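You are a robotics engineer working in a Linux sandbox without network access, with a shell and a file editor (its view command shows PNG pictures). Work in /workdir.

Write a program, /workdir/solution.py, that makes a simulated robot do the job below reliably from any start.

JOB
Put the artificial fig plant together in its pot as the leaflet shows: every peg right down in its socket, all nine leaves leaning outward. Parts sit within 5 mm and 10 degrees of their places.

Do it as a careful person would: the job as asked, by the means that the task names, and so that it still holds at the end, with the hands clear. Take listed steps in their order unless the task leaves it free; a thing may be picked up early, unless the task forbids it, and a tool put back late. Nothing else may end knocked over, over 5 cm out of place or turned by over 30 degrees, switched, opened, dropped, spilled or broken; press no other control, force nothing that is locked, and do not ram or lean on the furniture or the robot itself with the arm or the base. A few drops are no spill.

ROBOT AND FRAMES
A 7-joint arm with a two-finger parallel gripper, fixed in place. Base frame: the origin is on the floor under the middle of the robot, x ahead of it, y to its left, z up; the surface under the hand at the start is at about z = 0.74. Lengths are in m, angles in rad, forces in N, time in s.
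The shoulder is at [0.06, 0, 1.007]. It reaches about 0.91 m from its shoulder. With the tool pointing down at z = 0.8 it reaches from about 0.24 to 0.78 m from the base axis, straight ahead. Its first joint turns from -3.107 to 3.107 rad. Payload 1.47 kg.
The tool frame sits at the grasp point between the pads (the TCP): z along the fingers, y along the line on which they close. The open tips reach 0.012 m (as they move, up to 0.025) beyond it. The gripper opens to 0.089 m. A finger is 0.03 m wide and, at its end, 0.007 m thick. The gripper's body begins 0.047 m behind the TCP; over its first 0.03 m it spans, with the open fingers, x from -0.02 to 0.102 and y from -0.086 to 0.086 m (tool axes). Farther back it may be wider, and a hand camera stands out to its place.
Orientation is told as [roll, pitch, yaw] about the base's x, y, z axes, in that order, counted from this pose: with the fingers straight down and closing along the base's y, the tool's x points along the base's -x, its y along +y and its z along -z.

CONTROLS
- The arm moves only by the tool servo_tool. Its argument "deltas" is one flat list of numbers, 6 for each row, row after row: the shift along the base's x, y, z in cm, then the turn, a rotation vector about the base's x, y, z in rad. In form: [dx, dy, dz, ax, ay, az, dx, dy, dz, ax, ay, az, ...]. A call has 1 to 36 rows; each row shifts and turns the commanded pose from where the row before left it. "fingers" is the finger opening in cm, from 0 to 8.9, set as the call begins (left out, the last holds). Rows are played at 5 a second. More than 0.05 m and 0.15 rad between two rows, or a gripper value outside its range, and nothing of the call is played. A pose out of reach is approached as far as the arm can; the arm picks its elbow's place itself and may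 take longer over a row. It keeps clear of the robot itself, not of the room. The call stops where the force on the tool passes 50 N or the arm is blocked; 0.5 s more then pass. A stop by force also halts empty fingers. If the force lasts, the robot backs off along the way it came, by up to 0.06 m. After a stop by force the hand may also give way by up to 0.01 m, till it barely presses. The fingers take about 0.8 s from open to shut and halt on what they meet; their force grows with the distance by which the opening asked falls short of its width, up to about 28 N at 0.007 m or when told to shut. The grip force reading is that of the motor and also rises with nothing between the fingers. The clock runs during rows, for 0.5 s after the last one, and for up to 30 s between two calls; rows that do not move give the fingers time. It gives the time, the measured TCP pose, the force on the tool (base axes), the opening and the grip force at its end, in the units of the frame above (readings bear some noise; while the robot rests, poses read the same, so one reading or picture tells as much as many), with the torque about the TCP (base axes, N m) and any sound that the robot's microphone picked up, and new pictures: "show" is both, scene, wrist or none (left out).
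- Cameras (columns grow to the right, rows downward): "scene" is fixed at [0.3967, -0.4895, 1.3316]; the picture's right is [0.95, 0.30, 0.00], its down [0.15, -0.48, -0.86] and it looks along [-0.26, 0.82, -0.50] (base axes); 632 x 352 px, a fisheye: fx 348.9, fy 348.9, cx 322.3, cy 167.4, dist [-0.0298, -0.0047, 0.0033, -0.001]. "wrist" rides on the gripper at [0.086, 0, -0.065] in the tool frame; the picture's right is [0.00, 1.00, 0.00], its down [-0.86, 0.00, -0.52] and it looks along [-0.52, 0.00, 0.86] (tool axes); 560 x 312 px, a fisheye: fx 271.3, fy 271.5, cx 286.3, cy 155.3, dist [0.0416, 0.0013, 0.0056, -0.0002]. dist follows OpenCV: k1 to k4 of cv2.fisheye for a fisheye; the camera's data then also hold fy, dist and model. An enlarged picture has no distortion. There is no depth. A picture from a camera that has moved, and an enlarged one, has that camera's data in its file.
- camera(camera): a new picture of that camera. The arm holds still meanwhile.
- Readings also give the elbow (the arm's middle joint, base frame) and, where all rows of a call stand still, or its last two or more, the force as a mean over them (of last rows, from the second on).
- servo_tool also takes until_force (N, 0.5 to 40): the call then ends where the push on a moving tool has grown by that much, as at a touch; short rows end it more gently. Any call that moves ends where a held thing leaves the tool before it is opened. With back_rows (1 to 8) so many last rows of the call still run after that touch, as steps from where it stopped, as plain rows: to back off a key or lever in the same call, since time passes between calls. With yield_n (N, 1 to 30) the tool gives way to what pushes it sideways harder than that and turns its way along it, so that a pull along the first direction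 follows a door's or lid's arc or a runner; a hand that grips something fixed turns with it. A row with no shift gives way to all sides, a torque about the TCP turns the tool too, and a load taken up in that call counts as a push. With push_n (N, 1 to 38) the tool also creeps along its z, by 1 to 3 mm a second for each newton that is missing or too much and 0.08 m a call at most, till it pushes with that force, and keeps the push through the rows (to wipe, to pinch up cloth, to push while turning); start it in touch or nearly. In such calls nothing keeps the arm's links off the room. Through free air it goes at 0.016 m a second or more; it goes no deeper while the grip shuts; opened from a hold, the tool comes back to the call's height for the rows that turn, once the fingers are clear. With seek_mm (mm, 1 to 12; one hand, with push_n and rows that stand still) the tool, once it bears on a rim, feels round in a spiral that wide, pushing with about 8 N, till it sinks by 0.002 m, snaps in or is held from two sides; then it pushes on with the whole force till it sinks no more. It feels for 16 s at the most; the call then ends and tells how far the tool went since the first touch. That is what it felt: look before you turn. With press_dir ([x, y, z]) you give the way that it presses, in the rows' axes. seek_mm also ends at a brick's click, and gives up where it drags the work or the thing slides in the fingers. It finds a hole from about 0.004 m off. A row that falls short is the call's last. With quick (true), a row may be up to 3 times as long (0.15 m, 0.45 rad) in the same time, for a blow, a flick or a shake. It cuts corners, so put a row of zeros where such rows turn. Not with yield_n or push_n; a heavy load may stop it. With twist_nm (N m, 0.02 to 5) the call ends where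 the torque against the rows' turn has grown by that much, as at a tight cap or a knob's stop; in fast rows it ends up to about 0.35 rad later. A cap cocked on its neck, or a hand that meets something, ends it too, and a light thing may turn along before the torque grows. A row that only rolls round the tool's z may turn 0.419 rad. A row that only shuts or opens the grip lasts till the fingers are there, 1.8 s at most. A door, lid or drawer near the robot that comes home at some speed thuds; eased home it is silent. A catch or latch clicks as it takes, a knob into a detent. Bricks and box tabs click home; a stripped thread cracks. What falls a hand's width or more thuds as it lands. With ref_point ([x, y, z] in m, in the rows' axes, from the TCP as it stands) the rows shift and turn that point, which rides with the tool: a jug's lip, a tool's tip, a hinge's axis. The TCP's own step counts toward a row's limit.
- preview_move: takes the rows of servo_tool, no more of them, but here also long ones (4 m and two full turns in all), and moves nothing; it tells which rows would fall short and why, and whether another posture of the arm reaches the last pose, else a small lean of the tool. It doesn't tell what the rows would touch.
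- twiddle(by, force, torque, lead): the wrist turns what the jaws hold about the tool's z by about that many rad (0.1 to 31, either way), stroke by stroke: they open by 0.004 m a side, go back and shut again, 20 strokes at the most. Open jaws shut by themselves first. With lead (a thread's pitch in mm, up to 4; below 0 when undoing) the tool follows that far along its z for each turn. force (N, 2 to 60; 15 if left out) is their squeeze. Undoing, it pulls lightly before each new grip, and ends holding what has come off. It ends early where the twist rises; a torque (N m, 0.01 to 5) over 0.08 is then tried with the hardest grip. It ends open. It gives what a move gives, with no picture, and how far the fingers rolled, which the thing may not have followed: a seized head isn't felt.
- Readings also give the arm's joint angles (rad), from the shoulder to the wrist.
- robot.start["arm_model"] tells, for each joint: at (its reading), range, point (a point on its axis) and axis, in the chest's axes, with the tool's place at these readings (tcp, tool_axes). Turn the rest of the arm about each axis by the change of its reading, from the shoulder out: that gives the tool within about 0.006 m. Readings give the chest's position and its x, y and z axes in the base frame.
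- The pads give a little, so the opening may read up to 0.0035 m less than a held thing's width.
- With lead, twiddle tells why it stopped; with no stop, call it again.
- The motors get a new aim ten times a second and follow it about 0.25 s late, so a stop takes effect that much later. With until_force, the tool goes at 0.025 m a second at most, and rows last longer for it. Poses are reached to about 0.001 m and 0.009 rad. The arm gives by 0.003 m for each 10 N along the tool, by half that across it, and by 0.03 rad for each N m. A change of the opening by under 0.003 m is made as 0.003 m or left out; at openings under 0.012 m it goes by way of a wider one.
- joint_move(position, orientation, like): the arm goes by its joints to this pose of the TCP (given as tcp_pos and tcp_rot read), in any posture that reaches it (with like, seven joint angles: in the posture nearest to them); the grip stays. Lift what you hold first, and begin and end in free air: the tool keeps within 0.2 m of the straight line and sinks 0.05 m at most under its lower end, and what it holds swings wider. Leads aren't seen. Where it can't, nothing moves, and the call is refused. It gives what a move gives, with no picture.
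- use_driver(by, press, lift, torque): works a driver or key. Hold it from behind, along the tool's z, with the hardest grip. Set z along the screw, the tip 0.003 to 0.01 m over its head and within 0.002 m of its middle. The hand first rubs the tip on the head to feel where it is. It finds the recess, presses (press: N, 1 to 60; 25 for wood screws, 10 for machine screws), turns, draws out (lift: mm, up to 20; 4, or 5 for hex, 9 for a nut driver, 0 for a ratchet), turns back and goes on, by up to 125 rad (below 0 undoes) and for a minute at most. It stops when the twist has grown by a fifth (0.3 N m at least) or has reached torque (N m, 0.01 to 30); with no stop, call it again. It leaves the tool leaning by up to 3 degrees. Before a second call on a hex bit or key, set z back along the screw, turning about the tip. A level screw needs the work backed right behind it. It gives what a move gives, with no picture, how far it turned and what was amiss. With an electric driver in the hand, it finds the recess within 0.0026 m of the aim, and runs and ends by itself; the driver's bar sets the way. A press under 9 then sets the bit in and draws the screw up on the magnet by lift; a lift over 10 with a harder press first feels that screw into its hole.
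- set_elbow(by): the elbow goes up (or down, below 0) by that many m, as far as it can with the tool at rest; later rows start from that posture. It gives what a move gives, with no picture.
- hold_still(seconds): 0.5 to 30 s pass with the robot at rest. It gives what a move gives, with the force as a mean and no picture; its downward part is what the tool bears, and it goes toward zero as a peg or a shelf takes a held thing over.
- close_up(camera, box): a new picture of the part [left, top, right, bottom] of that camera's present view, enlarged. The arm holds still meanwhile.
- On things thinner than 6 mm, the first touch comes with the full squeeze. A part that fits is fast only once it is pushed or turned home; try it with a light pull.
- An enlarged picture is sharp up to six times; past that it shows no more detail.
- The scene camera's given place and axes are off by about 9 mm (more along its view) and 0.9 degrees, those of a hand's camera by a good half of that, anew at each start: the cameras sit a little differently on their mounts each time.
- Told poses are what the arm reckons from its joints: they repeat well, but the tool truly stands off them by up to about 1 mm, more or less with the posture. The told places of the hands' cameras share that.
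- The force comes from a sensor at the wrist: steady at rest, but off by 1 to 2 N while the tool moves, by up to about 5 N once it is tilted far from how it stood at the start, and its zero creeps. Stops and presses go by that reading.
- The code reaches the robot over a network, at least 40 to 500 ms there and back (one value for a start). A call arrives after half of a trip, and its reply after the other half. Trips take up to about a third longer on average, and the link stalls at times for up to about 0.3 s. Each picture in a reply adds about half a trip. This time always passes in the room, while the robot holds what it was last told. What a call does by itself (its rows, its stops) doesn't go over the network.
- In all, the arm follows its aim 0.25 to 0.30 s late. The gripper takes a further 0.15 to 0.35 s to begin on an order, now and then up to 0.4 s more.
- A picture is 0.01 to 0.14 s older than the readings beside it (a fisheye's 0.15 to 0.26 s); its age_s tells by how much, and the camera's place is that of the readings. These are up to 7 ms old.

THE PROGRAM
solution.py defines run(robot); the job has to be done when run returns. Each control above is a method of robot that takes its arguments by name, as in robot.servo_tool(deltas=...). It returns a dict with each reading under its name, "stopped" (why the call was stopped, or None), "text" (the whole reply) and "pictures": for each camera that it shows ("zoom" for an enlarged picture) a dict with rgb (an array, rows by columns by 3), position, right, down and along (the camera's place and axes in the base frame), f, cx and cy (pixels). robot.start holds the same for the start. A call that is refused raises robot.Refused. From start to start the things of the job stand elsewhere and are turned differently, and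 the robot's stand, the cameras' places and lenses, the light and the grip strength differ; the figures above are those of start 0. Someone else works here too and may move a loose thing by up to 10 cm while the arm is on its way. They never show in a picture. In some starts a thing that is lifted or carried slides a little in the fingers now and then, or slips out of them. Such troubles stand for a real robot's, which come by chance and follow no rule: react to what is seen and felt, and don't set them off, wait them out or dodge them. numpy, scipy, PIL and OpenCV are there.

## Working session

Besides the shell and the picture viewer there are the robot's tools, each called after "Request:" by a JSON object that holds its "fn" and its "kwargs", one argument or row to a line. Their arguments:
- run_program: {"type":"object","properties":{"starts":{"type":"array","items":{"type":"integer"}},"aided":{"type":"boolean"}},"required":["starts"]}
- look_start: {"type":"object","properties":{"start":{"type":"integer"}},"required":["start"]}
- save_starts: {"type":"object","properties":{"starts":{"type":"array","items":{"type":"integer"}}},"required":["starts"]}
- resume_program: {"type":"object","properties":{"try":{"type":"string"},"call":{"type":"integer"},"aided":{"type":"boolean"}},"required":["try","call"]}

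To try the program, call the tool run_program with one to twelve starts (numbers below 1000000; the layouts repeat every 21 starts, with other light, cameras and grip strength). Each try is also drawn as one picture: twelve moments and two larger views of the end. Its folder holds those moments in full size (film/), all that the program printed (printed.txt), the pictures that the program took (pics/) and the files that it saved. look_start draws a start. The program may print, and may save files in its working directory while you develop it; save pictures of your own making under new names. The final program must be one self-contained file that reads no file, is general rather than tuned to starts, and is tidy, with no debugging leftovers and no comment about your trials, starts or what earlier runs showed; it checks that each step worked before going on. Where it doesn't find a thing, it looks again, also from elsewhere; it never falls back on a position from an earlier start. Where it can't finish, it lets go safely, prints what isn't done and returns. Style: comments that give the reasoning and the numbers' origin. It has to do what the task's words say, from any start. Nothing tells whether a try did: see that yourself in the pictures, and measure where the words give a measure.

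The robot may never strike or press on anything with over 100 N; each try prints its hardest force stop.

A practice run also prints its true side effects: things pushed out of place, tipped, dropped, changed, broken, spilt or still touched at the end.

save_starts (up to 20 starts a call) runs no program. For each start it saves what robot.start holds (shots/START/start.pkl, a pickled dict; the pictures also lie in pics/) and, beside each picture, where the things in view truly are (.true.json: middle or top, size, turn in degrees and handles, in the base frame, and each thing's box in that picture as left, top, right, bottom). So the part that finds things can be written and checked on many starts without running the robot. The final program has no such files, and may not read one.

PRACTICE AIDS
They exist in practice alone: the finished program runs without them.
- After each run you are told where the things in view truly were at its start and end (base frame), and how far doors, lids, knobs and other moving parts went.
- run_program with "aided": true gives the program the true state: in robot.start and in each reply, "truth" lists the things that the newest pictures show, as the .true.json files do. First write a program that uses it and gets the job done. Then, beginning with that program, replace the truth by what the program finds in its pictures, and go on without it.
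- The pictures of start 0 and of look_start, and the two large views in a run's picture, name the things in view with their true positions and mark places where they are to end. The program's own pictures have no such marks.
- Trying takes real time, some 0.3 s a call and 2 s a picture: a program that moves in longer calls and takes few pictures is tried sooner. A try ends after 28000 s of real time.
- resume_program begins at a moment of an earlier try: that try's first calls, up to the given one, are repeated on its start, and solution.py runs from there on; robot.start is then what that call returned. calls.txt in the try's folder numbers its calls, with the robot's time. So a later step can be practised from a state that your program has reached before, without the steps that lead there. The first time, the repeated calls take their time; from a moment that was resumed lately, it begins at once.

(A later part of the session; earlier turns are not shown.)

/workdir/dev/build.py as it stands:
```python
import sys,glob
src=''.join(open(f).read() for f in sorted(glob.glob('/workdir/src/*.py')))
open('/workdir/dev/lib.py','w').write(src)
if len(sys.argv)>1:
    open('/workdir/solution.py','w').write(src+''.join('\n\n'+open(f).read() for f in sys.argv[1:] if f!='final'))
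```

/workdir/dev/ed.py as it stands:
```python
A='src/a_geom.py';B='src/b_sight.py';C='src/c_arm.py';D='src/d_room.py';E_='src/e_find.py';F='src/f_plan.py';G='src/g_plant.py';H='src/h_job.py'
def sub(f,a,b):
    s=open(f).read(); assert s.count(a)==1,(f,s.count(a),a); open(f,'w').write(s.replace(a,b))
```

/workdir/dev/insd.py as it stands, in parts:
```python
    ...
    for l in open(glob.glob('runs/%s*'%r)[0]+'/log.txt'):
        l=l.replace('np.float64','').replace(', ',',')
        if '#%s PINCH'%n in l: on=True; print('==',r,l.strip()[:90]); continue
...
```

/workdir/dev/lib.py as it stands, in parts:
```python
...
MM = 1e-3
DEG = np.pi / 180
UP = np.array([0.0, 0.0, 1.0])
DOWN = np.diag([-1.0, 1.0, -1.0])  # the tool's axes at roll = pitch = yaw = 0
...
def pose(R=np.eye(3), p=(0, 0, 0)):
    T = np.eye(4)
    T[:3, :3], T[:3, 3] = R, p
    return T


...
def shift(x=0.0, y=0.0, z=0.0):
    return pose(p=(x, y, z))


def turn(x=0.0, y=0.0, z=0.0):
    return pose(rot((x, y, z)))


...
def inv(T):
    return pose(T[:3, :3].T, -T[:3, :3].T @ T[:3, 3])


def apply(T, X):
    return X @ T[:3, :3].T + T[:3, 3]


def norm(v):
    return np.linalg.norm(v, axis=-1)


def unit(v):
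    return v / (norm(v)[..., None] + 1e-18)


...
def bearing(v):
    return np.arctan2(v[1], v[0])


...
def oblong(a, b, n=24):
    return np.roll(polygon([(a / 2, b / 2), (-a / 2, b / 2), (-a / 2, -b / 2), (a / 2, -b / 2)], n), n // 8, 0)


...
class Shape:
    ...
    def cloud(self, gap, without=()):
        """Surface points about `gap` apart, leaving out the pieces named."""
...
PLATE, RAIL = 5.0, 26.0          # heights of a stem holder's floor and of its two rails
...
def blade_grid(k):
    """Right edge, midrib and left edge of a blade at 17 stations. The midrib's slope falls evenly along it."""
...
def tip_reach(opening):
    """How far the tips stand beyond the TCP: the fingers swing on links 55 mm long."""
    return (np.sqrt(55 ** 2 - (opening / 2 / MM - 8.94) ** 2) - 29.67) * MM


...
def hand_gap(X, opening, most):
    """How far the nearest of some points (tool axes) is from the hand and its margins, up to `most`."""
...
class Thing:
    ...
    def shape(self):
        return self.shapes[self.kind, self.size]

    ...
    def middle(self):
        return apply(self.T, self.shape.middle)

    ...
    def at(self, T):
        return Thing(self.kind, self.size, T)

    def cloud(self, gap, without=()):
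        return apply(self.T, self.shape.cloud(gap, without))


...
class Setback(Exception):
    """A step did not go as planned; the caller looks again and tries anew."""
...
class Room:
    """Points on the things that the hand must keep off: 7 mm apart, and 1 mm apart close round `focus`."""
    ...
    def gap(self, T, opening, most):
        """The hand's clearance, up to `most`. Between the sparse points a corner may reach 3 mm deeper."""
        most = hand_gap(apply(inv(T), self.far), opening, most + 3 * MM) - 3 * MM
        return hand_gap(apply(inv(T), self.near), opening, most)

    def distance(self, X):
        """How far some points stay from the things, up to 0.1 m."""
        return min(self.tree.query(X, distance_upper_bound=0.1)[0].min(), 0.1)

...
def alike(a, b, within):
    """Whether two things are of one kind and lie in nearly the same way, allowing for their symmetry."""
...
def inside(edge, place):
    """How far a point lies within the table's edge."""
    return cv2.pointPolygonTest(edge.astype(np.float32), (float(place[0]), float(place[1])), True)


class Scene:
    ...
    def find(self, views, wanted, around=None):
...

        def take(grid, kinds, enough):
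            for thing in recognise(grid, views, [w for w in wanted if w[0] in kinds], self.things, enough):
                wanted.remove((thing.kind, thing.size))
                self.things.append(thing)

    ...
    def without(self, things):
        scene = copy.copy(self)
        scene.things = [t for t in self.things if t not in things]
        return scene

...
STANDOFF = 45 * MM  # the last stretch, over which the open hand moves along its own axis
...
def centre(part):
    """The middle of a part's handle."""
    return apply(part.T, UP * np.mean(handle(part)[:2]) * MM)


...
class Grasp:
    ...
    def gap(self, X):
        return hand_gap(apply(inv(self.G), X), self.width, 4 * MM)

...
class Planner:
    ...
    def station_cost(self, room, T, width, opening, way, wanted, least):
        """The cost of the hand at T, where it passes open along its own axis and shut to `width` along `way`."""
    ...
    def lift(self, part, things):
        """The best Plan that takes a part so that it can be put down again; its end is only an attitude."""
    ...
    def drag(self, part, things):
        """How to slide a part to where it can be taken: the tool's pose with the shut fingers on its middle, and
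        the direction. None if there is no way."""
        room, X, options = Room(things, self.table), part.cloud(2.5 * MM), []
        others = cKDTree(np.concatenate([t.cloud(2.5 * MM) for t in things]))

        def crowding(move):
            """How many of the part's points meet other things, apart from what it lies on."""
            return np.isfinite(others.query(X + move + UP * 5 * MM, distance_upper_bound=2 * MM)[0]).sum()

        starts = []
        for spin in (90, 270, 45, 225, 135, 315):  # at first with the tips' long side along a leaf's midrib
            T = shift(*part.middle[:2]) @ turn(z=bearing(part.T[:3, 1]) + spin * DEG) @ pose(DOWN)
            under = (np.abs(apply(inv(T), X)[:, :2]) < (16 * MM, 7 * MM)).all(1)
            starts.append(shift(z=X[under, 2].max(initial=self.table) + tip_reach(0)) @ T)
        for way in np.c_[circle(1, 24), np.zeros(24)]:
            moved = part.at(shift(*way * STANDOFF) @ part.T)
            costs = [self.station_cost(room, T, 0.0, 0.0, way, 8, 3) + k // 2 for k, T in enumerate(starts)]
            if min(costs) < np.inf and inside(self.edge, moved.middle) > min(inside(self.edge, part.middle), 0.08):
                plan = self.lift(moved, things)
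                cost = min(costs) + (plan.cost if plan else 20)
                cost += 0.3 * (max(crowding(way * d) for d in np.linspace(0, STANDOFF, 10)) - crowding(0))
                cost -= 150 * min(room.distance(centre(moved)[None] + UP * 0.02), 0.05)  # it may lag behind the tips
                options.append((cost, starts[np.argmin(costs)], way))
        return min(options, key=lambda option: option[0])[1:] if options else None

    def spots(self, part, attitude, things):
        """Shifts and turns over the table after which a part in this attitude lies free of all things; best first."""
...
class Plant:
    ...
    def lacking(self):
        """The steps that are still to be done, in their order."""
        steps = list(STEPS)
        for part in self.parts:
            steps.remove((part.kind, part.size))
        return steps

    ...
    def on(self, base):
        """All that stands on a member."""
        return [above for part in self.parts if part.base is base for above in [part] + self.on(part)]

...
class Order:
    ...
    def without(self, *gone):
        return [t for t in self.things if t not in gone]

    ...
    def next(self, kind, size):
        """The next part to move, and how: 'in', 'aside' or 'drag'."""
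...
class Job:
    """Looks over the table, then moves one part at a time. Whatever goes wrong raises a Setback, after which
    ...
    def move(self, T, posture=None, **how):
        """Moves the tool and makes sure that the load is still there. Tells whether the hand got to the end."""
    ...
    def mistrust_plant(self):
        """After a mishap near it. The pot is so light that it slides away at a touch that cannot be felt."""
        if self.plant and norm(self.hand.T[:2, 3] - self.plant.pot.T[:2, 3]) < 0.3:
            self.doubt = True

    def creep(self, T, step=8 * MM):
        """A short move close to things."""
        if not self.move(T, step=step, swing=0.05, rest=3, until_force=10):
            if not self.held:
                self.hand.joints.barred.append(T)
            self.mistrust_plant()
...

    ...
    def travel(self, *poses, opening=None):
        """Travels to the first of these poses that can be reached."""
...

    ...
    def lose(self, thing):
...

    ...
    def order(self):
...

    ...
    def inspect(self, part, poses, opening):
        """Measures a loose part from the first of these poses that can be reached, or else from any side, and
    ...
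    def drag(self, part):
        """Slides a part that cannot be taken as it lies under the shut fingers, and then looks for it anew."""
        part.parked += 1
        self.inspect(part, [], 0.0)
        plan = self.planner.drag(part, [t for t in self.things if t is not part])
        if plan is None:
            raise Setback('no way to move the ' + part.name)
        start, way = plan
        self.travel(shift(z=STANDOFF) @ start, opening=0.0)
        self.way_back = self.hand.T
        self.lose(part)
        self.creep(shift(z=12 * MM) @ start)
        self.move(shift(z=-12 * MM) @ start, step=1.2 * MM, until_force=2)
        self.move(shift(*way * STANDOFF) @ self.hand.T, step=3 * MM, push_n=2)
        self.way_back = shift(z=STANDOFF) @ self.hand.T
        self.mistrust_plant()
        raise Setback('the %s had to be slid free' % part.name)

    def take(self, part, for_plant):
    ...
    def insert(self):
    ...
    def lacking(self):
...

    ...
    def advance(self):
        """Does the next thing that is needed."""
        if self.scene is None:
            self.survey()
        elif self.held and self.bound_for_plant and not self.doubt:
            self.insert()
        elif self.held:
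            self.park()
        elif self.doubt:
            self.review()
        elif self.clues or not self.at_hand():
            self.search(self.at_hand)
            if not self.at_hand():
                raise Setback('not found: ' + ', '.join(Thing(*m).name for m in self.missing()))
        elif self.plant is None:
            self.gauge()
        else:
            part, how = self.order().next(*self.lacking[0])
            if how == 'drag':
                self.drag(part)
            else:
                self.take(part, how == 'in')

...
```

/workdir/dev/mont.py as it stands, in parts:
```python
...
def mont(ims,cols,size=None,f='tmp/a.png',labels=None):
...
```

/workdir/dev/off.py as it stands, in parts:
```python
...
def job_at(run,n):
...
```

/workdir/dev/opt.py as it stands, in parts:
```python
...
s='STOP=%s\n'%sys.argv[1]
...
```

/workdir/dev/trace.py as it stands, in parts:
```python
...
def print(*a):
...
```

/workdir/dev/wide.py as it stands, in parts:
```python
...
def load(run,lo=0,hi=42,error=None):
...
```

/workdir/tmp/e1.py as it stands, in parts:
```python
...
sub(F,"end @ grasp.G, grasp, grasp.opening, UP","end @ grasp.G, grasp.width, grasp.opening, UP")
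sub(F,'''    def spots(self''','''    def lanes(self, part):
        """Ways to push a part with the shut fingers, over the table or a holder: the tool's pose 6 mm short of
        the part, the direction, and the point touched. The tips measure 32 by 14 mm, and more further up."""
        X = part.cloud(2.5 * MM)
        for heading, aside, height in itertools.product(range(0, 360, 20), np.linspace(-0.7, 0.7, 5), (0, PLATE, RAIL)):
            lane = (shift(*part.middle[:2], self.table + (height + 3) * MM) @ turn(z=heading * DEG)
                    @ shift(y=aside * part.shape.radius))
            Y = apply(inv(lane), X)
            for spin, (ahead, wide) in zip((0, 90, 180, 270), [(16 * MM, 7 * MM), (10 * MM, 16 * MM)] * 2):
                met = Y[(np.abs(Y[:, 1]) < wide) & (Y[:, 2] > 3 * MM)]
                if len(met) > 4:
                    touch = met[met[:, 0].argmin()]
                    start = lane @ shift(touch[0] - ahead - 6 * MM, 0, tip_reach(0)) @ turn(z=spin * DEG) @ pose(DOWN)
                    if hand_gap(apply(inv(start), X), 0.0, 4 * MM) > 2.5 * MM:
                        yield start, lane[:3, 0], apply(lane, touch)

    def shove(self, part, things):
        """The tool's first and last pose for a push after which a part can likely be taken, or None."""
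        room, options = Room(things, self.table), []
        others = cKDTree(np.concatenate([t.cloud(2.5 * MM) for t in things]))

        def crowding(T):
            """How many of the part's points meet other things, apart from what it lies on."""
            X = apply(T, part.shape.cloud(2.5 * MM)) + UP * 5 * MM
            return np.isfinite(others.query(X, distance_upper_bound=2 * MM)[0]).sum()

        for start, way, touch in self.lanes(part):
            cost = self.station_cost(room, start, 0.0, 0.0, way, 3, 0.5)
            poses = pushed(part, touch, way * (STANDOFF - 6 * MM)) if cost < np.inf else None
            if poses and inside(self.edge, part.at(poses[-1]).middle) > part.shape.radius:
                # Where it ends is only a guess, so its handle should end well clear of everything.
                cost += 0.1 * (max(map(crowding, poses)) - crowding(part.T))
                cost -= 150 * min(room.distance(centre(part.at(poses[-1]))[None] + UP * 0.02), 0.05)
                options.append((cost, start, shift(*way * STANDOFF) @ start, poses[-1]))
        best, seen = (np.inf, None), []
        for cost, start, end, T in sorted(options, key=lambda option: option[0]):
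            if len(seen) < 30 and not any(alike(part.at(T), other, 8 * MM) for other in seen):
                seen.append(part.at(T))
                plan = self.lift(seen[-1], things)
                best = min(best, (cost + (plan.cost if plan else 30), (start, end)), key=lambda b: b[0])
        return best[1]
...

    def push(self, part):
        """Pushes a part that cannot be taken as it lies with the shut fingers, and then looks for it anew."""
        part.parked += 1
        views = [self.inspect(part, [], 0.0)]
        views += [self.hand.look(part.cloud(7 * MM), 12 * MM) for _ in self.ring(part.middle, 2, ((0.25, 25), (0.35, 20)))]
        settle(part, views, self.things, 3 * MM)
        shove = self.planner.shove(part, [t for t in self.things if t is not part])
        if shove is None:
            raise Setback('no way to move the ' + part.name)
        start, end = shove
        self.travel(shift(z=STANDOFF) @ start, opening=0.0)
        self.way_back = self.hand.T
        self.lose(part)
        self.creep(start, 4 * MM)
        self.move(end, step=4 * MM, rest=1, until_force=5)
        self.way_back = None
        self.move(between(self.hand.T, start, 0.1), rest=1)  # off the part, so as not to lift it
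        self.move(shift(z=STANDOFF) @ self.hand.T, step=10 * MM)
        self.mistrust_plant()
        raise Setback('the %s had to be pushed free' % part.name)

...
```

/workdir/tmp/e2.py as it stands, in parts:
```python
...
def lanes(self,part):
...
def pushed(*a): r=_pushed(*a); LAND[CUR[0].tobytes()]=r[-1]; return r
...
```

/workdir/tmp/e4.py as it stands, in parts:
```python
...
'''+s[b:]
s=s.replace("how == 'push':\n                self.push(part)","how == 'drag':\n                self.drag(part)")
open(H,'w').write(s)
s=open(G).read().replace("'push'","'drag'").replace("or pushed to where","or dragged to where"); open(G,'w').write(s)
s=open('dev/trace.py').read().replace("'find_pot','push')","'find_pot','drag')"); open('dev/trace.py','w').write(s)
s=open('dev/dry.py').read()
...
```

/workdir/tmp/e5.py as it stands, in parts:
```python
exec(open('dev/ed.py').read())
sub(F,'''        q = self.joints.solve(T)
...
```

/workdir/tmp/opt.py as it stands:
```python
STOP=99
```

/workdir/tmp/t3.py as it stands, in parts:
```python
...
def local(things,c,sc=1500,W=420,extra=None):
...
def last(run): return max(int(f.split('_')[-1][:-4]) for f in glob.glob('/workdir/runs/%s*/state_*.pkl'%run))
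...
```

```bash
cd /workdir && cp -r src src_bak_026 && cat > tmp/e10.py <<'EOF'
exec(open('dev/ed.py').read())
sub(F,'''        """How to slide a part to where it can be taken: the tool's pose with the shut fingers on its middle, and
        the direction. None if there is no way."""''','''        """How to slide a part to where it can be taken: the tool's pose with the shut fingers on it, and the
        direction. None if there is no way. A leaf arches and would roll away under the tips, so they bear
        across the far end of its blade, which is wide and low."""''')
sub(F,'''        starts = []
        for spin in (90, 270, 45, 225, 135, 315):  # at first with the tips' long side along a leaf's midrib
            T = shift(*part.middle[:2]) @ turn(z=bearing(part.T[:3, 1]) + spin * DEG) @ pose(DOWN)
''','''        starts, spot = [], apply(part.T, blade_grid(part.size)[12, 1] * MM) if part.kind == 'leaf' else part.middle
        for spin in (0, 180, 30, 210, 150, 330):
            T = shift(*spot[:2]) @ turn(z=bearing(part.T[:3, 1]) + spin * DEG) @ pose(DOWN)
''')
sub(H,'''        self.move(shift(z=-12 * MM) @ start, step=1.2 * MM, until_force=2)
        self.move(shift(*way * STANDOFF) @ self.hand.T, step=3 * MM, push_n=2)
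''','''        self.move(shift(z=-12 * MM) @ start, step=1.2 * MM, until_force=2)
        self.move(self.hand.T, rest=6, push_n=4)
        self.move(shift(*way * STANDOFF) @ self.hand.T, step=2 * MM, push_n=4)
''')
EOF
python tmp/e10.py && python dev/opt.py 8 runs/026_start54/state_447.pkl && cat > tmp/a3.py <<'EOF'
import sys; sys.path.insert(0,'/workdir/tmp')
from t3 import *
j=job_at('026_start54',447); o=j.order(); print(j.lacking); p,how=o.next(*j.lacking[0]); print(p.name,how)
t0=time.time(); s,w=j.planner.drag(p,o.without(p)); print(s.round(3),w,time.time()-t0)
EOF
python tmp/a3.py; grep -n "#44[5-9]" runs/026_start54/log.txt | cut -c1-120; sed -n 445,449p runs/026_start54/calls.txt | cut -c1-120
```

```text
[('leaf', 0), ('leaf', 0), ('leaf', 0), ('trunk', 1), ('leaf', 1), ('leaf', 1), ('leaf', 1), ('trunk', 2), ('leaf', 2), ('leaf', 2), ('leaf', 2), ('bud', None)]
medium leaf drag
[[-0.905 -0.426  0.     0.579]
 [-0.426  0.905  0.    -0.416]
 [ 0.     0.    -1.     0.778]
 [ 0.     0.     0.     1.   ]] [1. 0. 0.] 6.343557119369507
478: 595.2 #445    servo 1 {'fingers': 2.03} p [0.3325, 0.3045, 0.7755] F [0.1, -0.1, 0.3] w 0.02   q [0.81, 0.17, 0.02,
479: 596.6 #446    servo 11 {} p [0.3333, 0.3031, 0.8201] F [0.0, -0.2, -0.3] w 0.02   q [0.8, 0.05, 0.03, 2.46, 0.05, 0
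480: 599.7 #447     @ reset
481: 599.7 #447    fit small leaf r8.0 a 0.99  [1.29, 0.75, 0.43, -0.46, -1.13, 0.02]
482: 599.7 #447 DRAG medium leaf [ 0.536 -0.324  0.755] tilt 54
483: 599.7 #448    servo 4 {} p [0.3334, 0.3031, 0.9606] F [0.2, -0.5, -0.1] w 0.02   q [0.78, -0.2, 0.04, 2.28, 0.04, 1
484: 605.2 #449    joint 0 {} p [0.5206, 0.1561, 0.9762] F [-0.2, -0.1, 0.2] w 0.02   q [0.48, 0.05, -0.15, 1.96, 0.0, 1
445 596.6 s servo_tool
446 599.7 s servo_tool
447 599.9 s close_up
448 605.2 s servo_tool
449 607.5 s joint_move
```

```bash
cd /workdir && python dev/opt.py 3 runs/026_start54/state_447.pkl
```

```text
(no output)
```

Request:
{"fn": "resume_program", "kwargs": {
  "try": "026_start54",
  "call": 447,
  "aided": true
}}

```text
start 54: the program ran to its end; ended at 1400 s after 438 calls; force stops 0; side effects: none; picture: runs/027_start54/film.png
truly, at the start (base frame, m): white plant pot middle [0.557, -0.105, 0.784], turned -54.0 degrees; gravel bed middle [0.359, -0.004, 0.748], turned 98.0 degrees; long trunk piece middle [0.598, 0.041, 0.787], turned -128.0 degrees; large plastic leaf middle [0.722, 0.059, 0.797], turned 11.0 degrees; large plastic leaf middle [0.705, 0.146, 0.797], turned 11.0 degrees; large plastic leaf middle [0.497, 0.412, 0.744], turned 16.0 degrees; medium trunk piece middle [0.362, 0.442, 0.777], turned -139.0 degrees; medium plastic leaf middle [0.609, -0.245, 0.744], turned -8.0 degrees; medium plastic leaf middle [0.557, -0.371, 0.747], turned -65.0 degrees; medium plastic leaf middle [0.638, -0.52, 0.744], turned 55.0 degrees; short trunk piece middle [0.394, 0.14, 0.774], turned -77.0 degrees; small plastic leaf middle [0.436, -0.1, 0.744], turned 56.0 degrees; small plastic leaf middle [0.29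, -0.383, 0.736], turned -180.0 degrees; small plastic leaf middle [0.418, -0.445, 0.797], turned 2.0 degrees; plastic bud middle [0.393, -0.51, 0.784], turned -88.0 degrees; stem holder middle [0.463, -0.412, 0.753], turned -88.0 degrees
truly, at the end (base frame, m): white plant pot middle [0.557, -0.105, 0.784], turned -54.0 degrees; gravel bed middle [0.556, -0.105, 0.82], turned 104.0 degrees; long trunk piece middle [0.562, -0.112, 0.851], turned -54.0 degrees; large plastic leaf middle [0.722, 0.059, 0.797], turned 11.0 degrees; large plastic leaf middle [0.705, 0.146, 0.797], turned 11.0 degrees; large plastic leaf middle [0.497, 0.412, 0.744], turned 16.0 degrees; medium trunk piece middle [0.362, 0.442, 0.777], turned -139.0 degrees; medium plastic leaf middle [0.461, 0.31, 0.744], turned 0.0 degrees; medium plastic leaf middle [0.56, -0.358, 0.747], turned -42.0 degrees; medium plastic leaf middle [0.638, -0.52, 0.744], turned 55.0 degrees; short trunk piece middle [0.394, 0.14, 0.774], turned -77.0 degrees; small plastic leaf middle [0.349, 0.276, 0.744], turned -59.0 degrees; small plastic leaf middle [0.29, -0.383, 0.736], turned -180.0 degrees; small plastic leaf middle [0.418, -0.445, 0.797], turned 2.0 degrees; plastic bud middle [0.393, -0.51, 0.784], turned -88.0 degrees; stem holder middle [0.463, -0.412, 0.753], turned -88.0 degrees
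640 Setback: the medium leaf had to be slid free.
704 Setback: the medium leaf had to be slid free.
767 Setback: the medium leaf had to be slid free.
830 Setback: the medium leaf had to be slid free.
893 Setback: the medium leaf had to be slid free.
955 Setback: the medium leaf had to be slid free.
1018 Setback: the medium leaf had to be slid free.
1080 Setback: the medium leaf had to be slid free.
1142 Setback: the medium leaf had to be slid free.
1206 Setback: the medium leaf had to be slid free.
1269 Setback: the medium leaf had to be slid free.
1332 Setback: the medium leaf had to be slid free.
1395 Setback: the medium leaf had to be slid free.
1400 Not done. Still to be put in: large leaf, large leaf, large leaf, medium trunk, medium leaf, medium leaf, medium leaf, short trunk, small leaf, small leaf, small leaf, bud
lacking 12 cpu 130
```

```bash
cd /workdir; grep -A6 -E "'until_force': 2\}" runs/027_start54/log.txt | grep -E "servo|truth" | sed 's/np.float64//g; s/, /,/g; s/  */ /g; s/q \[.*//; s/stopped in row \([0-9]*\).*/STOP\1/' | cut -c1-140 | head -30; grep "DRAG" runs/027_start54/log.txt; ls runs/027_start54/film runs/027_start54/pics | head -30
```

```text
 629.0 #460 servo 20 {'until_force': 2} p [0.5787,-0.4168,0.7781] F [0.2,0.1,1.0] w 0.0 STOP14
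 632.5 #461 servo 6 {} p [0.5787,-0.4172,0.7774] F [-0.8,0.1,4.3] w 0.0 
 634.5 #462 servo 23 {} p [0.6235,-0.4175,0.7641] F [-2.2,-0.2,4.1] w 0.0 
 640.0 #463 servo 6 {} p [0.6244,-0.4165,0.8071] F [0.1,0.1,-0.1] w 0.0 
 692.1 #495 servo 20 {'until_force': 2} p [0.5774,-0.4161,0.7784] F [-0.1,-0.3,0.5] w 0.0 STOP18
 696.5 #496 servo 6 {} p [0.5777,-0.4164,0.7777] F [0.4,-0.1,3.3] w 0.0 
 698.5 #497 servo 23 {} p [0.6223,-0.4169,0.7643] F [-2.4,-0.3,3.8] w 0.0 
 704.0 #498 servo 6 {} p [0.6229,-0.4162,0.8073] F [0.0,0.2,-0.2] w 0.0 
 706.1 #499 servo 1 {'fingers': 0.0} p [0.6229,-0.4161,0.8072] F [0.3,-0.1,0.0] w 0.0 
 755.0 #530 servo 20 {'until_force': 2} p [0.5778,-0.4149,0.7781] F [0.0,0.1,0.9] w 0.0 STOP18
 759.5 #531 servo 6 {} p [0.5781,-0.4149,0.7777] F [-0.5,-0.3,4.4] w 0.0 
 761.5 #532 servo 23 {} p [0.6229,-0.415,0.7643] F [-2.4,0.3,3.8] w 0.0 
 761.5 #532 truth medium plastic leaf [0.558,-0.367,0.747] 56
 766.9 #533 servo 6 {} p [0.6232,-0.4143,0.8081] F [0.5,0.3,-0.3] w 0.0 
 818.0 #565 servo 20 {'until_force': 2} p [0.5777,-0.4138,0.7782] F [0.3,0.1,1.1] w 0.0 STOP19
 822.6 #566 servo 6 {} p [0.5782,-0.4145,0.7776] F [-0.5,0.2,4.0] w 0.0 
 824.6 #567 servo 23 {} p [0.623,-0.4148,0.7643] F [-2.8,0.1,4.6] w 0.0 
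 830.0 #568 servo 6 {} p [0.6239,-0.4139,0.8076] F [0.0,0.3,0.1] w 0.0 
 832.1 #569 servo 1 {'fingers': 0.0} p [0.6237,-0.4139,0.8068] F [0.2,0.3,-0.2] w 0.0 
 881.2 #600 servo 20 {'until_force': 2} p [0.5784,-0.4128,0.7783] F [0.3,0.4,0.7] w 0.0 STOP19
 885.9 #601 servo 6 {} p [0.5793,-0.4136,0.7772] F [-0.6,0.6,4.2] w 0.0 
 888.0 #602 servo 23 {} p [0.6239,-0.4132,0.7642] F [-2.5,0.5,3.5] w 0.0 
 893.4 #603 servo 6 {} p [0.6246,-0.4123,0.807] F [0.3,0.3,-0.2] w 0.0 
 895.5 #604 servo 1 {'fingers': 0.0} p [0.6245,-0.4124,0.8067] F [0.1,0.6,-0.3] w 0.0 
 944.1 #636 servo 20 {'until_force': 2} p [0.5818,-0.4114,0.7782] F [0.0,0.2,0.6] w 0.0 STOP14
 947.6 #637 servo 6 {} p [0.5825,-0.4118,0.7771] F [0.1,0.0,3.7] w 0.0 
 949.7 #638 servo 23 {} p [0.6271,-0.4114,0.7643] F [-2.4,0.2,3.7] w 0.0 
 955.1 #639 servo 6 {} p [0.6274,-0.4108,0.8067] F [0.0,0.4,-0.3] w 0.0 
 957.1 #640 servo 1 {'fingers': 0.0} p [0.6274,-0.4107,0.8066] F [-0.1,0.5,-0.1] w 0.0 
1005.7 #671 servo 20 {'until_force': 2} p [0.5797,-0.4105,0.7784] F [0.2,0.3,0.4] w 0.0 STOP18
 601.1 #448 DRAG medium leaf [ 0.536 -0.324  0.755] tilt 54
 667.8 #486 DRAG medium leaf [ 0.534 -0.325  0.755] tilt 55
 731.5 #521 DRAG medium leaf [ 0.534 -0.323  0.756] tilt 56
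 794.6 #556 DRAG medium leaf [ 0.535 -0.323  0.756] tilt 56
 857.9 #591 DRAG medium leaf [ 0.535 -0.322  0.755] tilt 56
 921.5 #627 DRAG medium leaf [ 0.538 -0.319  0.756] tilt 54
 982.7 #662 DRAG medium leaf [ 0.535 -0.32   0.756] tilt 56
1045.0 #697 DRAG medium leaf [ 0.534 -0.32   0.755] tilt 56
1107.8 #732 DRAG medium leaf [ 0.535 -0.318  0.756] tilt 56
1170.2 #767 DRAG medium leaf [ 0.535 -0.317  0.755] tilt 56
1233.0 #802 DRAG medium leaf [ 0.535 -0.316  0.756] tilt 56
1296.6 #837 DRAG medium leaf [ 0.535 -0.316  0.756] tilt 56
1359.7 #872 DRAG medium leaf [ 0.536 -0.315  0.756] tilt 56
runs/027_start54/film:
00_0s.png
01_46s.png
02_78s.png
03_137s.png
04_221s.png
05_348s.png
06_483s.png
07_668s.png
08_823s.png
09_1018s.png
10_1191s.png
11_1400s.png

runs/027_start54/pics:
496_zoom.json
496_zoom.png
497_wrist.json
497_wrist.png
504_wrist.json
504_wrist.png
505_zoom.json
505_zoom.png
519_wrist.json
519_wrist.png
522_wrist.json
522_wrist.png
526_wrist.json
526_wrist.png
529_wrist.json
```

```bash
cd /workdir && grep -n "def pushed" -A22 tmp/e1.py | head -40; grep -n "def shove" -A22 tmp/e1.py | tail -24; ls tmp/e*.py; cat tmp/e4.py | head -30 | cut -c1-160
```

```text
149:sub(F,'''Plan = collections''','''def pushed(part, touch, move):
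150-    """The poses that a part goes through as one of its points is pushed over the table without slipping. Friction
151-    is taken to act round its middle, at 0.6 of its radius (the ellipsoidal model of slow pushing)."""
152-    T, touch, spread, poses = part.T, apply(inv(part.T), touch), (0.6 * part.shape.radius) ** 2, []
153-    for step in [move / 8] * 8:
154-        middle = apply(T, part.shape.middle)
155-        arm = (apply(T, touch) - middle) * (1, 1, 0)
156-        slide = (spread * step + arm * (arm @ step)) / (spread + arm @ arm)
157-        T = shift(*middle + slide) @ turn(*np.cross(arm, slide) / spread) @ shift(*-middle) @ T
158-        poses.append(T)
159-    return poses
160-
161-
162-Plan = collections''')
163-sub(F,'''    def station_cost(self, room, T, grasp, opening, way, wanted, least):
164-        """The cost of the hand at T, where it passes open along its own axis and shut along `way`."""''','''    def station_cost(self, room, T, width, opening, way, wanted, least):
165-        """The cost of the hand at T, where it passes open along its own axis and shut to `width` along `way`."""''')
166-sub(F,"@ T, grasp.width, gap)","@ T, width, gap)")
167-sub(F,"[self.joints.solve(E, q) for E in ends]","[self.joints.track(E, q) for E in ends]")
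168-sub(F,'''        return float(tight(gap, wanted, least) + 2 * max(1 - spare / 0.25, 0) + 2 * max(1 - stretch / 0.6, 0))''',
169-'''        bend = min(p[5] for p in postures)     # round a straight wrist the joints spin for a small move
170-        return float(tight(gap, wanted, least) + 2 * np.clip([1 - spare / 0.25, 1 - stretch / 0.6, 1 - bend / 0.5], 0, 1).sum())''')
171-sub(F,"seat @ grasp.G, grasp, grasp.release","seat @ grasp.G, grasp.width, grasp.release")
190:    def shove(self, part, things):
191-        """The tool's first and last pose for a push after which a part can likely be taken, or None."""
192-        room, options = Room(things, self.table), []
193-        others = cKDTree(np.concatenate([t.cloud(2.5 * MM) for t in things]))
194-
195-        def crowding(T):
196-            """How many of the part's points meet other things, apart from what it lies on."""
197-            X = apply(T, part.shape.cloud(2.5 * MM)) + UP * 5 * MM
198-            return np.isfinite(others.query(X, distance_upper_bound=2 * MM)[0]).sum()
199-
200-        for start, way, touch in self.lanes(part):
201-            cost = self.station_cost(room, start, 0.0, 0.0, way, 3, 0.5)
202-            poses = pushed(part, touch, way * (STANDOFF - 6 * MM)) if cost < np.inf else None
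203-            if poses and inside(self.edge, part.at(poses[-1]).middle) > part.shape.radius:
204-                # Where it ends is only a guess, so its handle should end well clear of everything.
205-                cost += 0.1 * (max(map(crowding, poses)) - crowding(part.T))
206-                cost -= 150 * min(room.distance(centre(part.at(poses[-1]))[None] + UP * 0.02), 0.05)
207-                options.append((cost, start, shift(*way * STANDOFF) @ start, poses[-1]))
208-        best, seen = (np.inf, None), []
209-        for cost, start, end, T in sorted(options, key=lambda option: option[0]):
210-            if len(seen) < 30 and not any(alike(part.at(T), other, 8 * MM) for other in seen):
211-                seen.append(part.at(T))
212-                plan = self.lift(seen[-1], things)
tmp/e1.py
tmp/e10.py
tmp/e2.py
tmp/e3.py
tmp/e4.py
tmp/e5.py
exec(open('dev/ed.py').read())
s=open(F).read()
a=s.index("def pushed("); b=s.index("Plan = collections"); s=s[:a]+s[b:]
a=s.index("    def lanes("); b=s.index("    def spots(")
s=s[:a]+'''    def drag(self, part, things):
        """How to slide a part to where it can be taken: the tool's pose with the shut fingers on its middle, and
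        the direction. None if there is no way."""
        room, X, options = Room(things, self.table), part.cloud(2.5 * MM), []
        others = cKDTree(np.concatenate([t.cloud(2.5 * MM) for t in things]))

        def crowding(move):
            """How many of the part's points meet other things, apart from what it lies on."""
            return np.isfinite(others.query(X + move + UP * 5 * MM, distance_upper_bound=2 * MM)[0]).sum()

        starts = []
        for spin in (90, 270, 45, 225, 135, 315):  # at first with the tips' long side along a leaf's midrib
            T = shift(*part.middle[:2]) @ turn(z=bearing(part.T[:3, 1]) + spin * DEG) @ pose(DOWN)
            under = (np.abs(apply(inv(T), X)[:, :2]) < (16 * MM, 7 * MM)).all(1)
            starts.append(shift(z=X[under, 2].max(initial=self.table) + tip_reach(0)) @ T)
        for way in np.c_[circle(1, 24), np.zeros(24)]:
            moved = part.at(shift(*way * STANDOFF) @ part.T)
            costs = [self.station_cost(room, T, 0.0, 0.0, way, 8, 3) + k // 2 for k, T in enumerate(starts)]
            if min(costs) < np.inf and inside(self.edge, moved.middle) > min(inside(self.edge, part.middle), 0.08):
                plan = self.lift(moved, things)
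                cost = min(costs) + (plan.cost if plan else 20)
                cost += 0.3 * (max(crowding(way * d) for d in np.linspace(0, STANDOFF, 10)) - crowding(0))
                cost -= 150 * min(room.distance(centre(moved)[None] + UP * 0.02), 0.05)  # it may lag behind the tips
                options.append((cost, starts[np.argmin(costs)], way))
        return min(options, key=lambda option: option[0])[1:] if options else None
```

```bash
cd /workdir && cat > tmp/e11.py <<'EOF'
exec(open('dev/ed.py').read())
s=open(F).read()
a=s.index("    def drag("); b=s.index("    def spots(")
s=s[:a]+'''    def lanes(self, part):
        """Ways to push a part with the shut fingers, 2.5 mm over the table or a holder: the tool's first and last
        pose, and the poses that the part goes through. The tips measure 32 by 14 mm, and more further up."""
        X, length = part.cloud(2.5 * MM), 65 * MM
        for heading, aside, floor in itertools.product(range(0, 360, 20), np.linspace(-0.8, 0.8, 9), (0, PLATE, RAIL)):
            lane = (shift(*part.middle[:2], self.table + (floor + 2.5) * MM) @ turn(z=heading * DEG)
                    @ shift(y=aside * part.shape.radius))
            Y, way = apply(inv(lane), X), lane[:3, 0]
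            for spin, ahead, wide in ((0, 16 * MM, 7 * MM), (90, 10 * MM, 16 * MM)):
                across = Y[np.abs(Y[:, 1]) < wide + 3 * MM]
                met = across[(np.abs(across[:, 1]) < wide) & (across[:, 2] > 2 * MM)]
                if len(met) < 5:
                    continue
                touch, first = met[met[:, 0].argmin()], across[:, 0].min() - 4 * MM
                inward = unit((Y - touch)[norm((Y - touch)[:, :2]) < 12 * MM, :2].mean(0))
                if inward[0] > np.cos(35 * DEG) and touch[0] - first < length / 2:  # else the tips glance off or miss
                    poses = pushed(part, apply(lane, touch), way * (first + length - touch[0]))
                    for half in (0, 180):
                        start = lane @ shift(first - ahead, 0, tip_reach(0)) @ turn(z=(spin + half) * DEG) @ pose(DOWN)
                        yield start, shift(*way * length) @ start, poses

    def push(self, part, things):
        """The tool's first and last pose for a push after which a part can likely be taken, or None."""
        room, own, options = Room(things, self.table), part.cloud(2.5 * MM), []
        others = cKDTree(np.concatenate([t.cloud(2.5 * MM) for t in things]))

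        def crowding(T):
            """How many of the part's points meet other things, apart from what it lies on."""
            X = apply(T, part.shape.cloud(2.5 * MM)) + UP * 5 * MM
            return np.isfinite(others.query(X, distance_upper_bound=2 * MM)[0]).sum()

        for start, end, poses in self.lanes(part):
            moved = part.at(poses[-1])
            if room.gap(start, 0.0, MM) > -3 * MM and hand_gap(apply(inv(start), own), 0.0, 2 * MM) > 1.5 * MM:
                if inside(self.edge, moved.middle) > min(inside(self.edge, part.middle), part.shape.radius):
                    # Where it ends is only a guess, so its handle should end well clear of everything.
                    cost = 0.1 * max(map(crowding, poses)) - 150 * min(room.distance(centre(moved) + UP * 0.012), 0.05)
                    options.append((cost, start, end, moved))
        best, seen = (np.inf, None), []
        for cost, start, end, moved in sorted(options, key=lambda option: option[0]):
            if len(seen) < 15 and not any(alike(moved, other, 6 * MM) for other in seen):
                for A, B in ((start, end), (end, start)):
                    if cost < np.inf:
                        near = Room(things, self.table, apply(A, UP * tip_reach(0)))
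                        cost += self.station_cost(near, A, 0.0, 0.0, unit((B - A)[:3, 3]), 3, 1)
                if cost < np.inf:
                    seen.append(moved)
                    plan = self.lift(moved, things)
                    best = min(best, (cost + (plan.cost if plan else 20), (start, end)), key=lambda b: b[0])
        return best[1]

'''+s[b:]
s=s.replace('''Plan = collections''','''def pushed(part, touch, move):
    """The poses that a part goes through as one of its points is pushed over the table without slipping. Friction
    is taken to act at 0.8 of its radius from its middle (the ellipsoidal model of slow pushing)."""
    T, touch, spread, poses = part.T, apply(inv(part.T), touch), (0.8 * part.shape.radius) ** 2, []
    for step in [move / 5] * 5:
        middle = apply(T, part.shape.middle)
        arm = (apply(T, touch) - middle) * (1, 1, 0)
        slide = (spread * step + arm * (arm @ step)) / (spread + arm @ arm)
        T = shift(*middle + slide) @ turn(*np.cross(arm, slide) / spread) @ shift(*-middle) @ T
        poses.append(T)
    return poses


Plan = collections''')
open(F,'w').write(s)
s=open(H).read()
a=s.index("    def drag("); b=s.index("    def take(")
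s=s[:a]+'''    def push(self, part):
        """Pushes a part that cannot be taken as it lies, and then looks for it anew."""
        part.parked += 1
        self.inspect(part, [], 0.0)
        plan = self.planner.push(part, [t for t in self.things if t is not part])
        if plan is None:
            raise Setback('no way to move the ' + part.name)
        start, end = plan
        self.travel(shift(z=STANDOFF) @ start, opening=0.0)
        self.way_back = self.hand.T
        self.creep(start)
        self.lose(part)
        self.move(end, step=4 * MM, rest=1, until_force=4)
        self.way_back = shift(z=STANDOFF) @ self.hand.T
        self.hand.joints.barred.append(start)  # should this not have helped, it is tried in another way
        self.mistrust_plant()
        raise Setback('the %s had to be pushed free' % part.name)

'''+s[b:]
s=s.replace("""how == 'drag':
                self.drag(part)""","""how == 'push':
                self.push(part)""")
open(H,'w').write(s)
s=open(G).read().replace("'drag'","'push'").replace("dragged","pushed"); open(G,'w').write(s)
sub('dev/trace.py',"'drag'","'push'")
sub(D,"min(self.tree.query(X, distance_upper_bound=0.1)[0].min(), 0.1)","np.min(self.tree.query(X, distance_upper_bound=0.1)[0], initial=0.1)")
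EOF
python tmp/e11.py && python dev/build.py && cat > tmp/a3.py <<'EOF'
import sys; sys.path.insert(0,'/workdir/tmp')
from t3 import *
def show(j,p,plan,things):
    ex=[centre(p)]
    if plan:
        s,e=plan
        for T in (s,e): ex+=list(apply(T,np.c_[oblong(32,14,16),np.full(16,24.6)]*MM))
    return local(things+[p],p.middle,extra=ex)
if __name__=='__main__':
  ims=[]
  for run,n in (('026_start54',447),('026_start54',500),('027_start54',last('027_start54'))):
    j=job_at(run,n); o=j.order(); p,how=o.next(*j.lacking[0]); print(p.name,how)
    t0=time.time(); plan=j.planner.push(p,o.without(p)); print(plan and (plan[0][:3,3].round(3),plan[1][:3,3].round(3)),time.time()-t0)
    ims.append(show(j,p,plan,o.without(p)))
  mont(ims,3,420)
EOF
python tmp/a3.py
```

```text
medium leaf push
(array([ 0.563, -0.327,  0.767]), array([ 0.575, -0.391,  0.767])) 9.931127309799194
medium leaf push
(array([ 0.578, -0.33 ,  0.767]), array([ 0.589, -0.394,  0.767])) 7.35594630241394Traceback (most recent call last):
  File "/workdir/tmp/a3.py", line 12, in <module>
    j=job_at(run,n); o=j.order(); p,how=o.next(*j.lacking[0]); print(p.name,how)
  File "/workdir/dev/off.py", line 4, in job_at
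    d=state(run,n); D=glob.glob('/workdir/runs/%s*'%run)[0]; w=pickle.load(open(D+'/wide.pkl','rb')); r=Rob(); r.start=w['start']; j=Job(r)
                                                                                                                                     ~~~^^^
  File "/workdir/dev/lib.py", line 1753, in __init__
    self.hand = Hand(robot)
                ~~~~^^^^^^^
  File "/workdir/dev/lib.py", line 725, in __init__
    self.lens = View(robot.start['pictures']['wrist'], robot.start['width'], self.error)
                     ~~~~~~~~~~~~~~~~~~~~~~~^^^^^^^^^
KeyError: 'wrist'
```

```bash
cd /workdir && python - <<'EOF'
exec(open('dev/ed.py').read())
sub('dev/off.py',"r.start=w['start']; j=Job(r)","r.start=w['start'] if 'wrist' in w['start'].get('pictures',{}) else pickle.load(open(sorted(glob.glob('/workdir/runs/*_%s/wide.pkl'%D.split('_')[-1]))[0],'rb'))['start']; j=Job(r)")
EOF
python tmp/a3.py
```

```text
medium leaf push
(array([ 0.563, -0.327,  0.767]), array([ 0.575, -0.391,  0.767])) 9.779723405838013
medium leaf push
(array([ 0.578, -0.33 ,  0.767]), array([ 0.589, -0.394,  0.767])) 7.117433071136475
medium leaf push
(array([ 0.573, -0.437,  0.767]), array([ 0.585, -0.373,  0.767])) 8.851833820343018
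```

View /workdir/tmp/a.png

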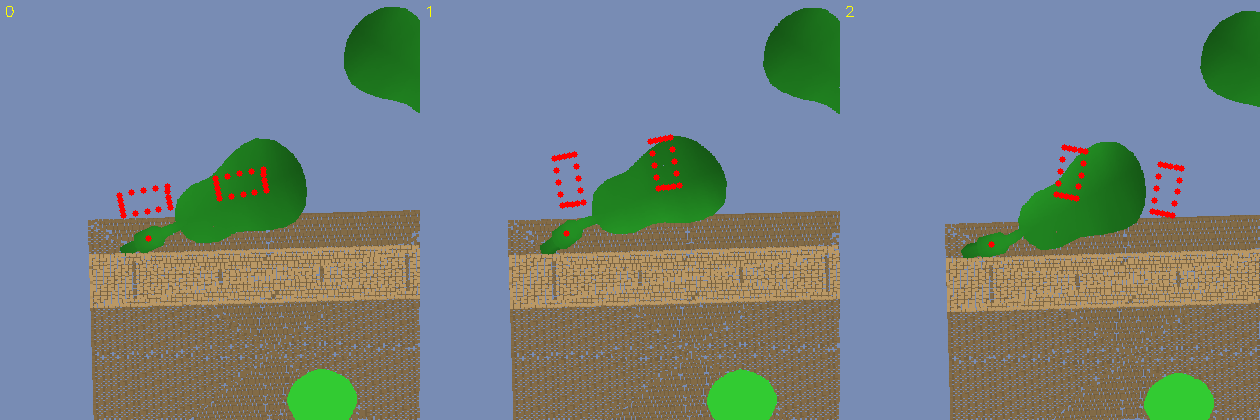

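```bash
cd /workdir && python dev/opt.py 3 runs/026_start54/state_447.pkl && echo "Job.PATIENCE=4" >> solution.py
```

```text
(no output)
```

Request:
{"fn": "resume_program", "kwargs": {
  "try": "026_start54",
  "call": 447,
  "aided": true
}}

```text
start 54: the program ran to its end; ended at 921 s after 163 calls; force stops 0; side effects: none; picture: runs/028_start54/film.png
truly, at the start (base frame, m): white plant pot middle [0.557, -0.105, 0.784], turned -54.0 degrees; gravel bed middle [0.359, -0.004, 0.748], turned 98.0 degrees; long trunk piece middle [0.598, 0.041, 0.787], turned -128.0 degrees; large plastic leaf middle [0.722, 0.059, 0.797], turned 11.0 degrees; large plastic leaf middle [0.705, 0.146, 0.797], turned 11.0 degrees; large plastic leaf middle [0.497, 0.412, 0.744], turned 16.0 degrees; medium trunk piece middle [0.362, 0.442, 0.777], turned -139.0 degrees; medium plastic leaf middle [0.609, -0.245, 0.744], turned -8.0 degrees; medium plastic leaf middle [0.557, -0.371, 0.747], turned -65.0 degrees; medium plastic leaf middle [0.638, -0.52, 0.744], turned 55.0 degrees; short trunk piece middle [0.394, 0.14, 0.774], turned -77.0 degrees; small plastic leaf middle [0.436, -0.1, 0.744], turned 56.0 degrees; small plastic leaf middle [0.29, -0.383, 0.736], turned -180.0 degrees; small plastic leaf middle [0.418, -0.445, 0.797], turned 2.0 degrees; plastic bud middle [0.393, -0.51, 0.784], turned -88.0 degrees; stem holder middle [0.463, -0.412, 0.753], turned -88.0 degrees
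truly, at the end (base frame, m): white plant pot middle [0.557, -0.105, 0.784], turned -54.0 degrees; gravel bed middle [0.556, -0.105, 0.82], turned 104.0 degrees; long trunk piece middle [0.562, -0.111, 0.852], turned -54.0 degrees; large plastic leaf middle [0.593, -0.018, 0.905], turned 66.0 degrees; large plastic leaf middle [0.706, 0.146, 0.797], turned 11.0 degrees; large plastic leaf middle [0.497, 0.412, 0.744], turned 16.0 degrees; medium trunk piece middle [0.362, 0.442, 0.777], turned -139.0 degrees; medium plastic leaf middle [0.461, 0.31, 0.744], turned 0.0 degrees; medium plastic leaf middle [0.4, -0.63, 0.76], turned 0.0 degrees; medium plastic leaf middle [0.638, -0.52, 0.744], turned 55.0 degrees; short trunk piece middle [0.394, 0.14, 0.774], turned -77.0 degrees; small plastic leaf middle [0.349, 0.276, 0.744], turned -59.0 degrees; small plastic leaf middle [0.29, -0.383, 0.736], turned -180.0 degrees; small plastic leaf middle [0.417, -0.445, 0.797], turned 2.0 degrees; stem holder middle [0.602, 0.126, 0.753], turned -79.0 degrees
642 Setback: the medium leaf had to be pushed free.
732 Setback: the medium leaf had to be pushed free.
787 Setback: the medium leaf had to be pushed free.
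lacking 11 cpu 80
```

```bash
cd /workdir; grep -E "PUSH|until_force': 4|truth medium pl|TAKE|PINCH|PARK|>>|things" runs/028_start54/log.txt | sed 's/np.float64//g; s/, /,/g; s/  */ /g; s/q \[.*//; s/stopped in row \([0-9]*\).*/STOP\1/' | cut -c1-140 | head -50; ls runs/028_start54/*.pkl
```

```text
 601.1 #448 PUSH medium leaf [ 0.536 -0.324 0.755] tilt 54
 601.1 #449 truth medium plastic leaf [0.461,0.31,0.744] 52
 601.1 #449 truth medium plastic leaf [0.557,-0.371,0.747] 54
 601.1 #449 truth medium plastic leaf [0.638,-0.52,0.744] 52
 637.1 #461 servo 18 {'until_force': 4} p [0.5753,-0.3922,0.7666] F [-0.1,-0.2,0.4] w 0.0 
 637.1 #461 truth medium plastic leaf [0.559,-0.418,0.747] 56
 641.6 #461 >> Setback: the medium leaf had to be pushed free.
 641.6 #461 >> The long trunk is in.
 691.9 #500 things holder [0.603 0.125 0.752] 0; holder [ 0.464 -0.412 0.752] 0; large leaf [0.498 0.411 0.743] 41; large leaf [0.723 0.059 
 691.9 #500 PUSH medium leaf [ 0.536 -0.373 0.755] tilt 56
 727.8 #510 servo 18 {'until_force': 4} p [0.5887,-0.4792,0.7668] F [0.2,0.1,0.2] w 0.0 
 727.8 #510 truth medium plastic leaf [0.54,-0.443,0.753] 65
 732.2 #510 >> Setback: the medium leaf had to be pushed free.
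 753.8 #527 things holder [0.603 0.125 0.752] 0; holder [ 0.464 -0.412 0.752] 0; large leaf [0.498 0.411 0.743] 41; large leaf [0.723 0.059 
 753.8 #527 PUSH medium leaf [ 0.54 -0.392 0.755] tilt 64
 782.8 #536 servo 18 {'until_force': 4} p [0.59,-0.4433,0.7924] F [0.2,0.3,0.1] w 0.0 
 782.8 #536 truth medium plastic leaf [0.587,-0.435,0.76] 130
 787.2 #536 >> Setback: the medium leaf had to be pushed free.
 808.8 #552 things holder [0.603 0.125 0.752] 0; holder [ 0.464 -0.412 0.752] 0; large leaf [0.498 0.411 0.743] 41; large leaf [0.723 0.059 
 808.8 #552 TAKE medium leaf [ 0.569 -0.388 0.754] tilt 131 False
 828.1 #564 PINCH medium leaf [ 0.569 -0.388 0.754] tilt 131 spin -0 pitch -132
 830.2 #566 truth medium plastic leaf [0.587,-0.436,0.805] 130
 832.6 #567 PARK
 832.6 #568 truth medium plastic leaf [0.587,-0.436,0.878] 131
 855.9 #569 truth medium plastic leaf [0.402,-0.63,0.874] 134
 858.8 #571 truth medium plastic leaf [0.403,-0.63,0.805] 134
 860.9 #573 servo 4 {'until_force': 4} p [0.3545,-0.63,0.7831] F [0.3,0.3,0.1] w 0.0125 
 860.9 #573 truth medium plastic leaf [0.401,-0.63,0.767] 134
 863.8 #574 truth medium plastic leaf [0.401,-0.63,0.76] 133
 870.5 #577 TAKE large leaf [0.669 0.048 0.765] tilt 4 True
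 892.8 #592 PINCH large leaf [0.669 0.049 0.766] tilt 3 spin 10 pitch 15
 918.4 #609 >> The large leaf is in.
runs/028_start54/start0.pkl
runs/028_start54/state_477.pkl
runs/028_start54/state_500.pkl
runs/028_start54/state_527.pkl
runs/028_start54/state_552.pkl
runs/028_start54/state_577.pkl
runs/028_start54/state_609.pkl
runs/028_start54/wide.pkl
```

```bash
cd /workdir && cat > tmp/e12.py <<'EOF'
exec(open('dev/ed.py').read())
sub(F,'''                if inward[0] > np.cos(35 * DEG) and touch[0] - first < length / 2:  # else the tips glance off or miss
''','''                # The tips must not glance off, and only a push well off the middle turns a leaf in a known sense.
                if (inward[0] > np.cos(30 * DEG) and touch[0] - first < length / 2
                        and (abs(touch[1] / part.shape.radius + aside) > 0.22 or part.kind != 'leaf')):
''')
EOF
python tmp/e12.py && python dev/build.py && sed -i "s/(('026_start54',447),.*):/(('026_start54',447),('026_start54',500),('027_start54',last('027_start54')),('028_start54',500),('028_start54',527)):/" tmp/a3.py && python tmp/a3.py
```

```text
medium leaf push
(array([ 0.549, -0.446,  0.772]), array([ 0.599, -0.405,  0.772])) 10.315265893936157
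medium leaf push
(array([ 0.571, -0.448,  0.772]), array([ 0.583, -0.384,  0.772])) 8.927292108535767
medium leaf push
(array([ 0.602, -0.354,  0.767]), array([ 0.59 , -0.418,  0.767])) 9.590351343154907
medium leaf push
(array([ 0.601, -0.415,  0.767]), array([ 0.589, -0.479,  0.767])) 10.654709577560425
medium leaf push
(array([ 0.528, -0.425,  0.793]), array([ 0.589, -0.447,  0.793])) 4.3957438468933105
```

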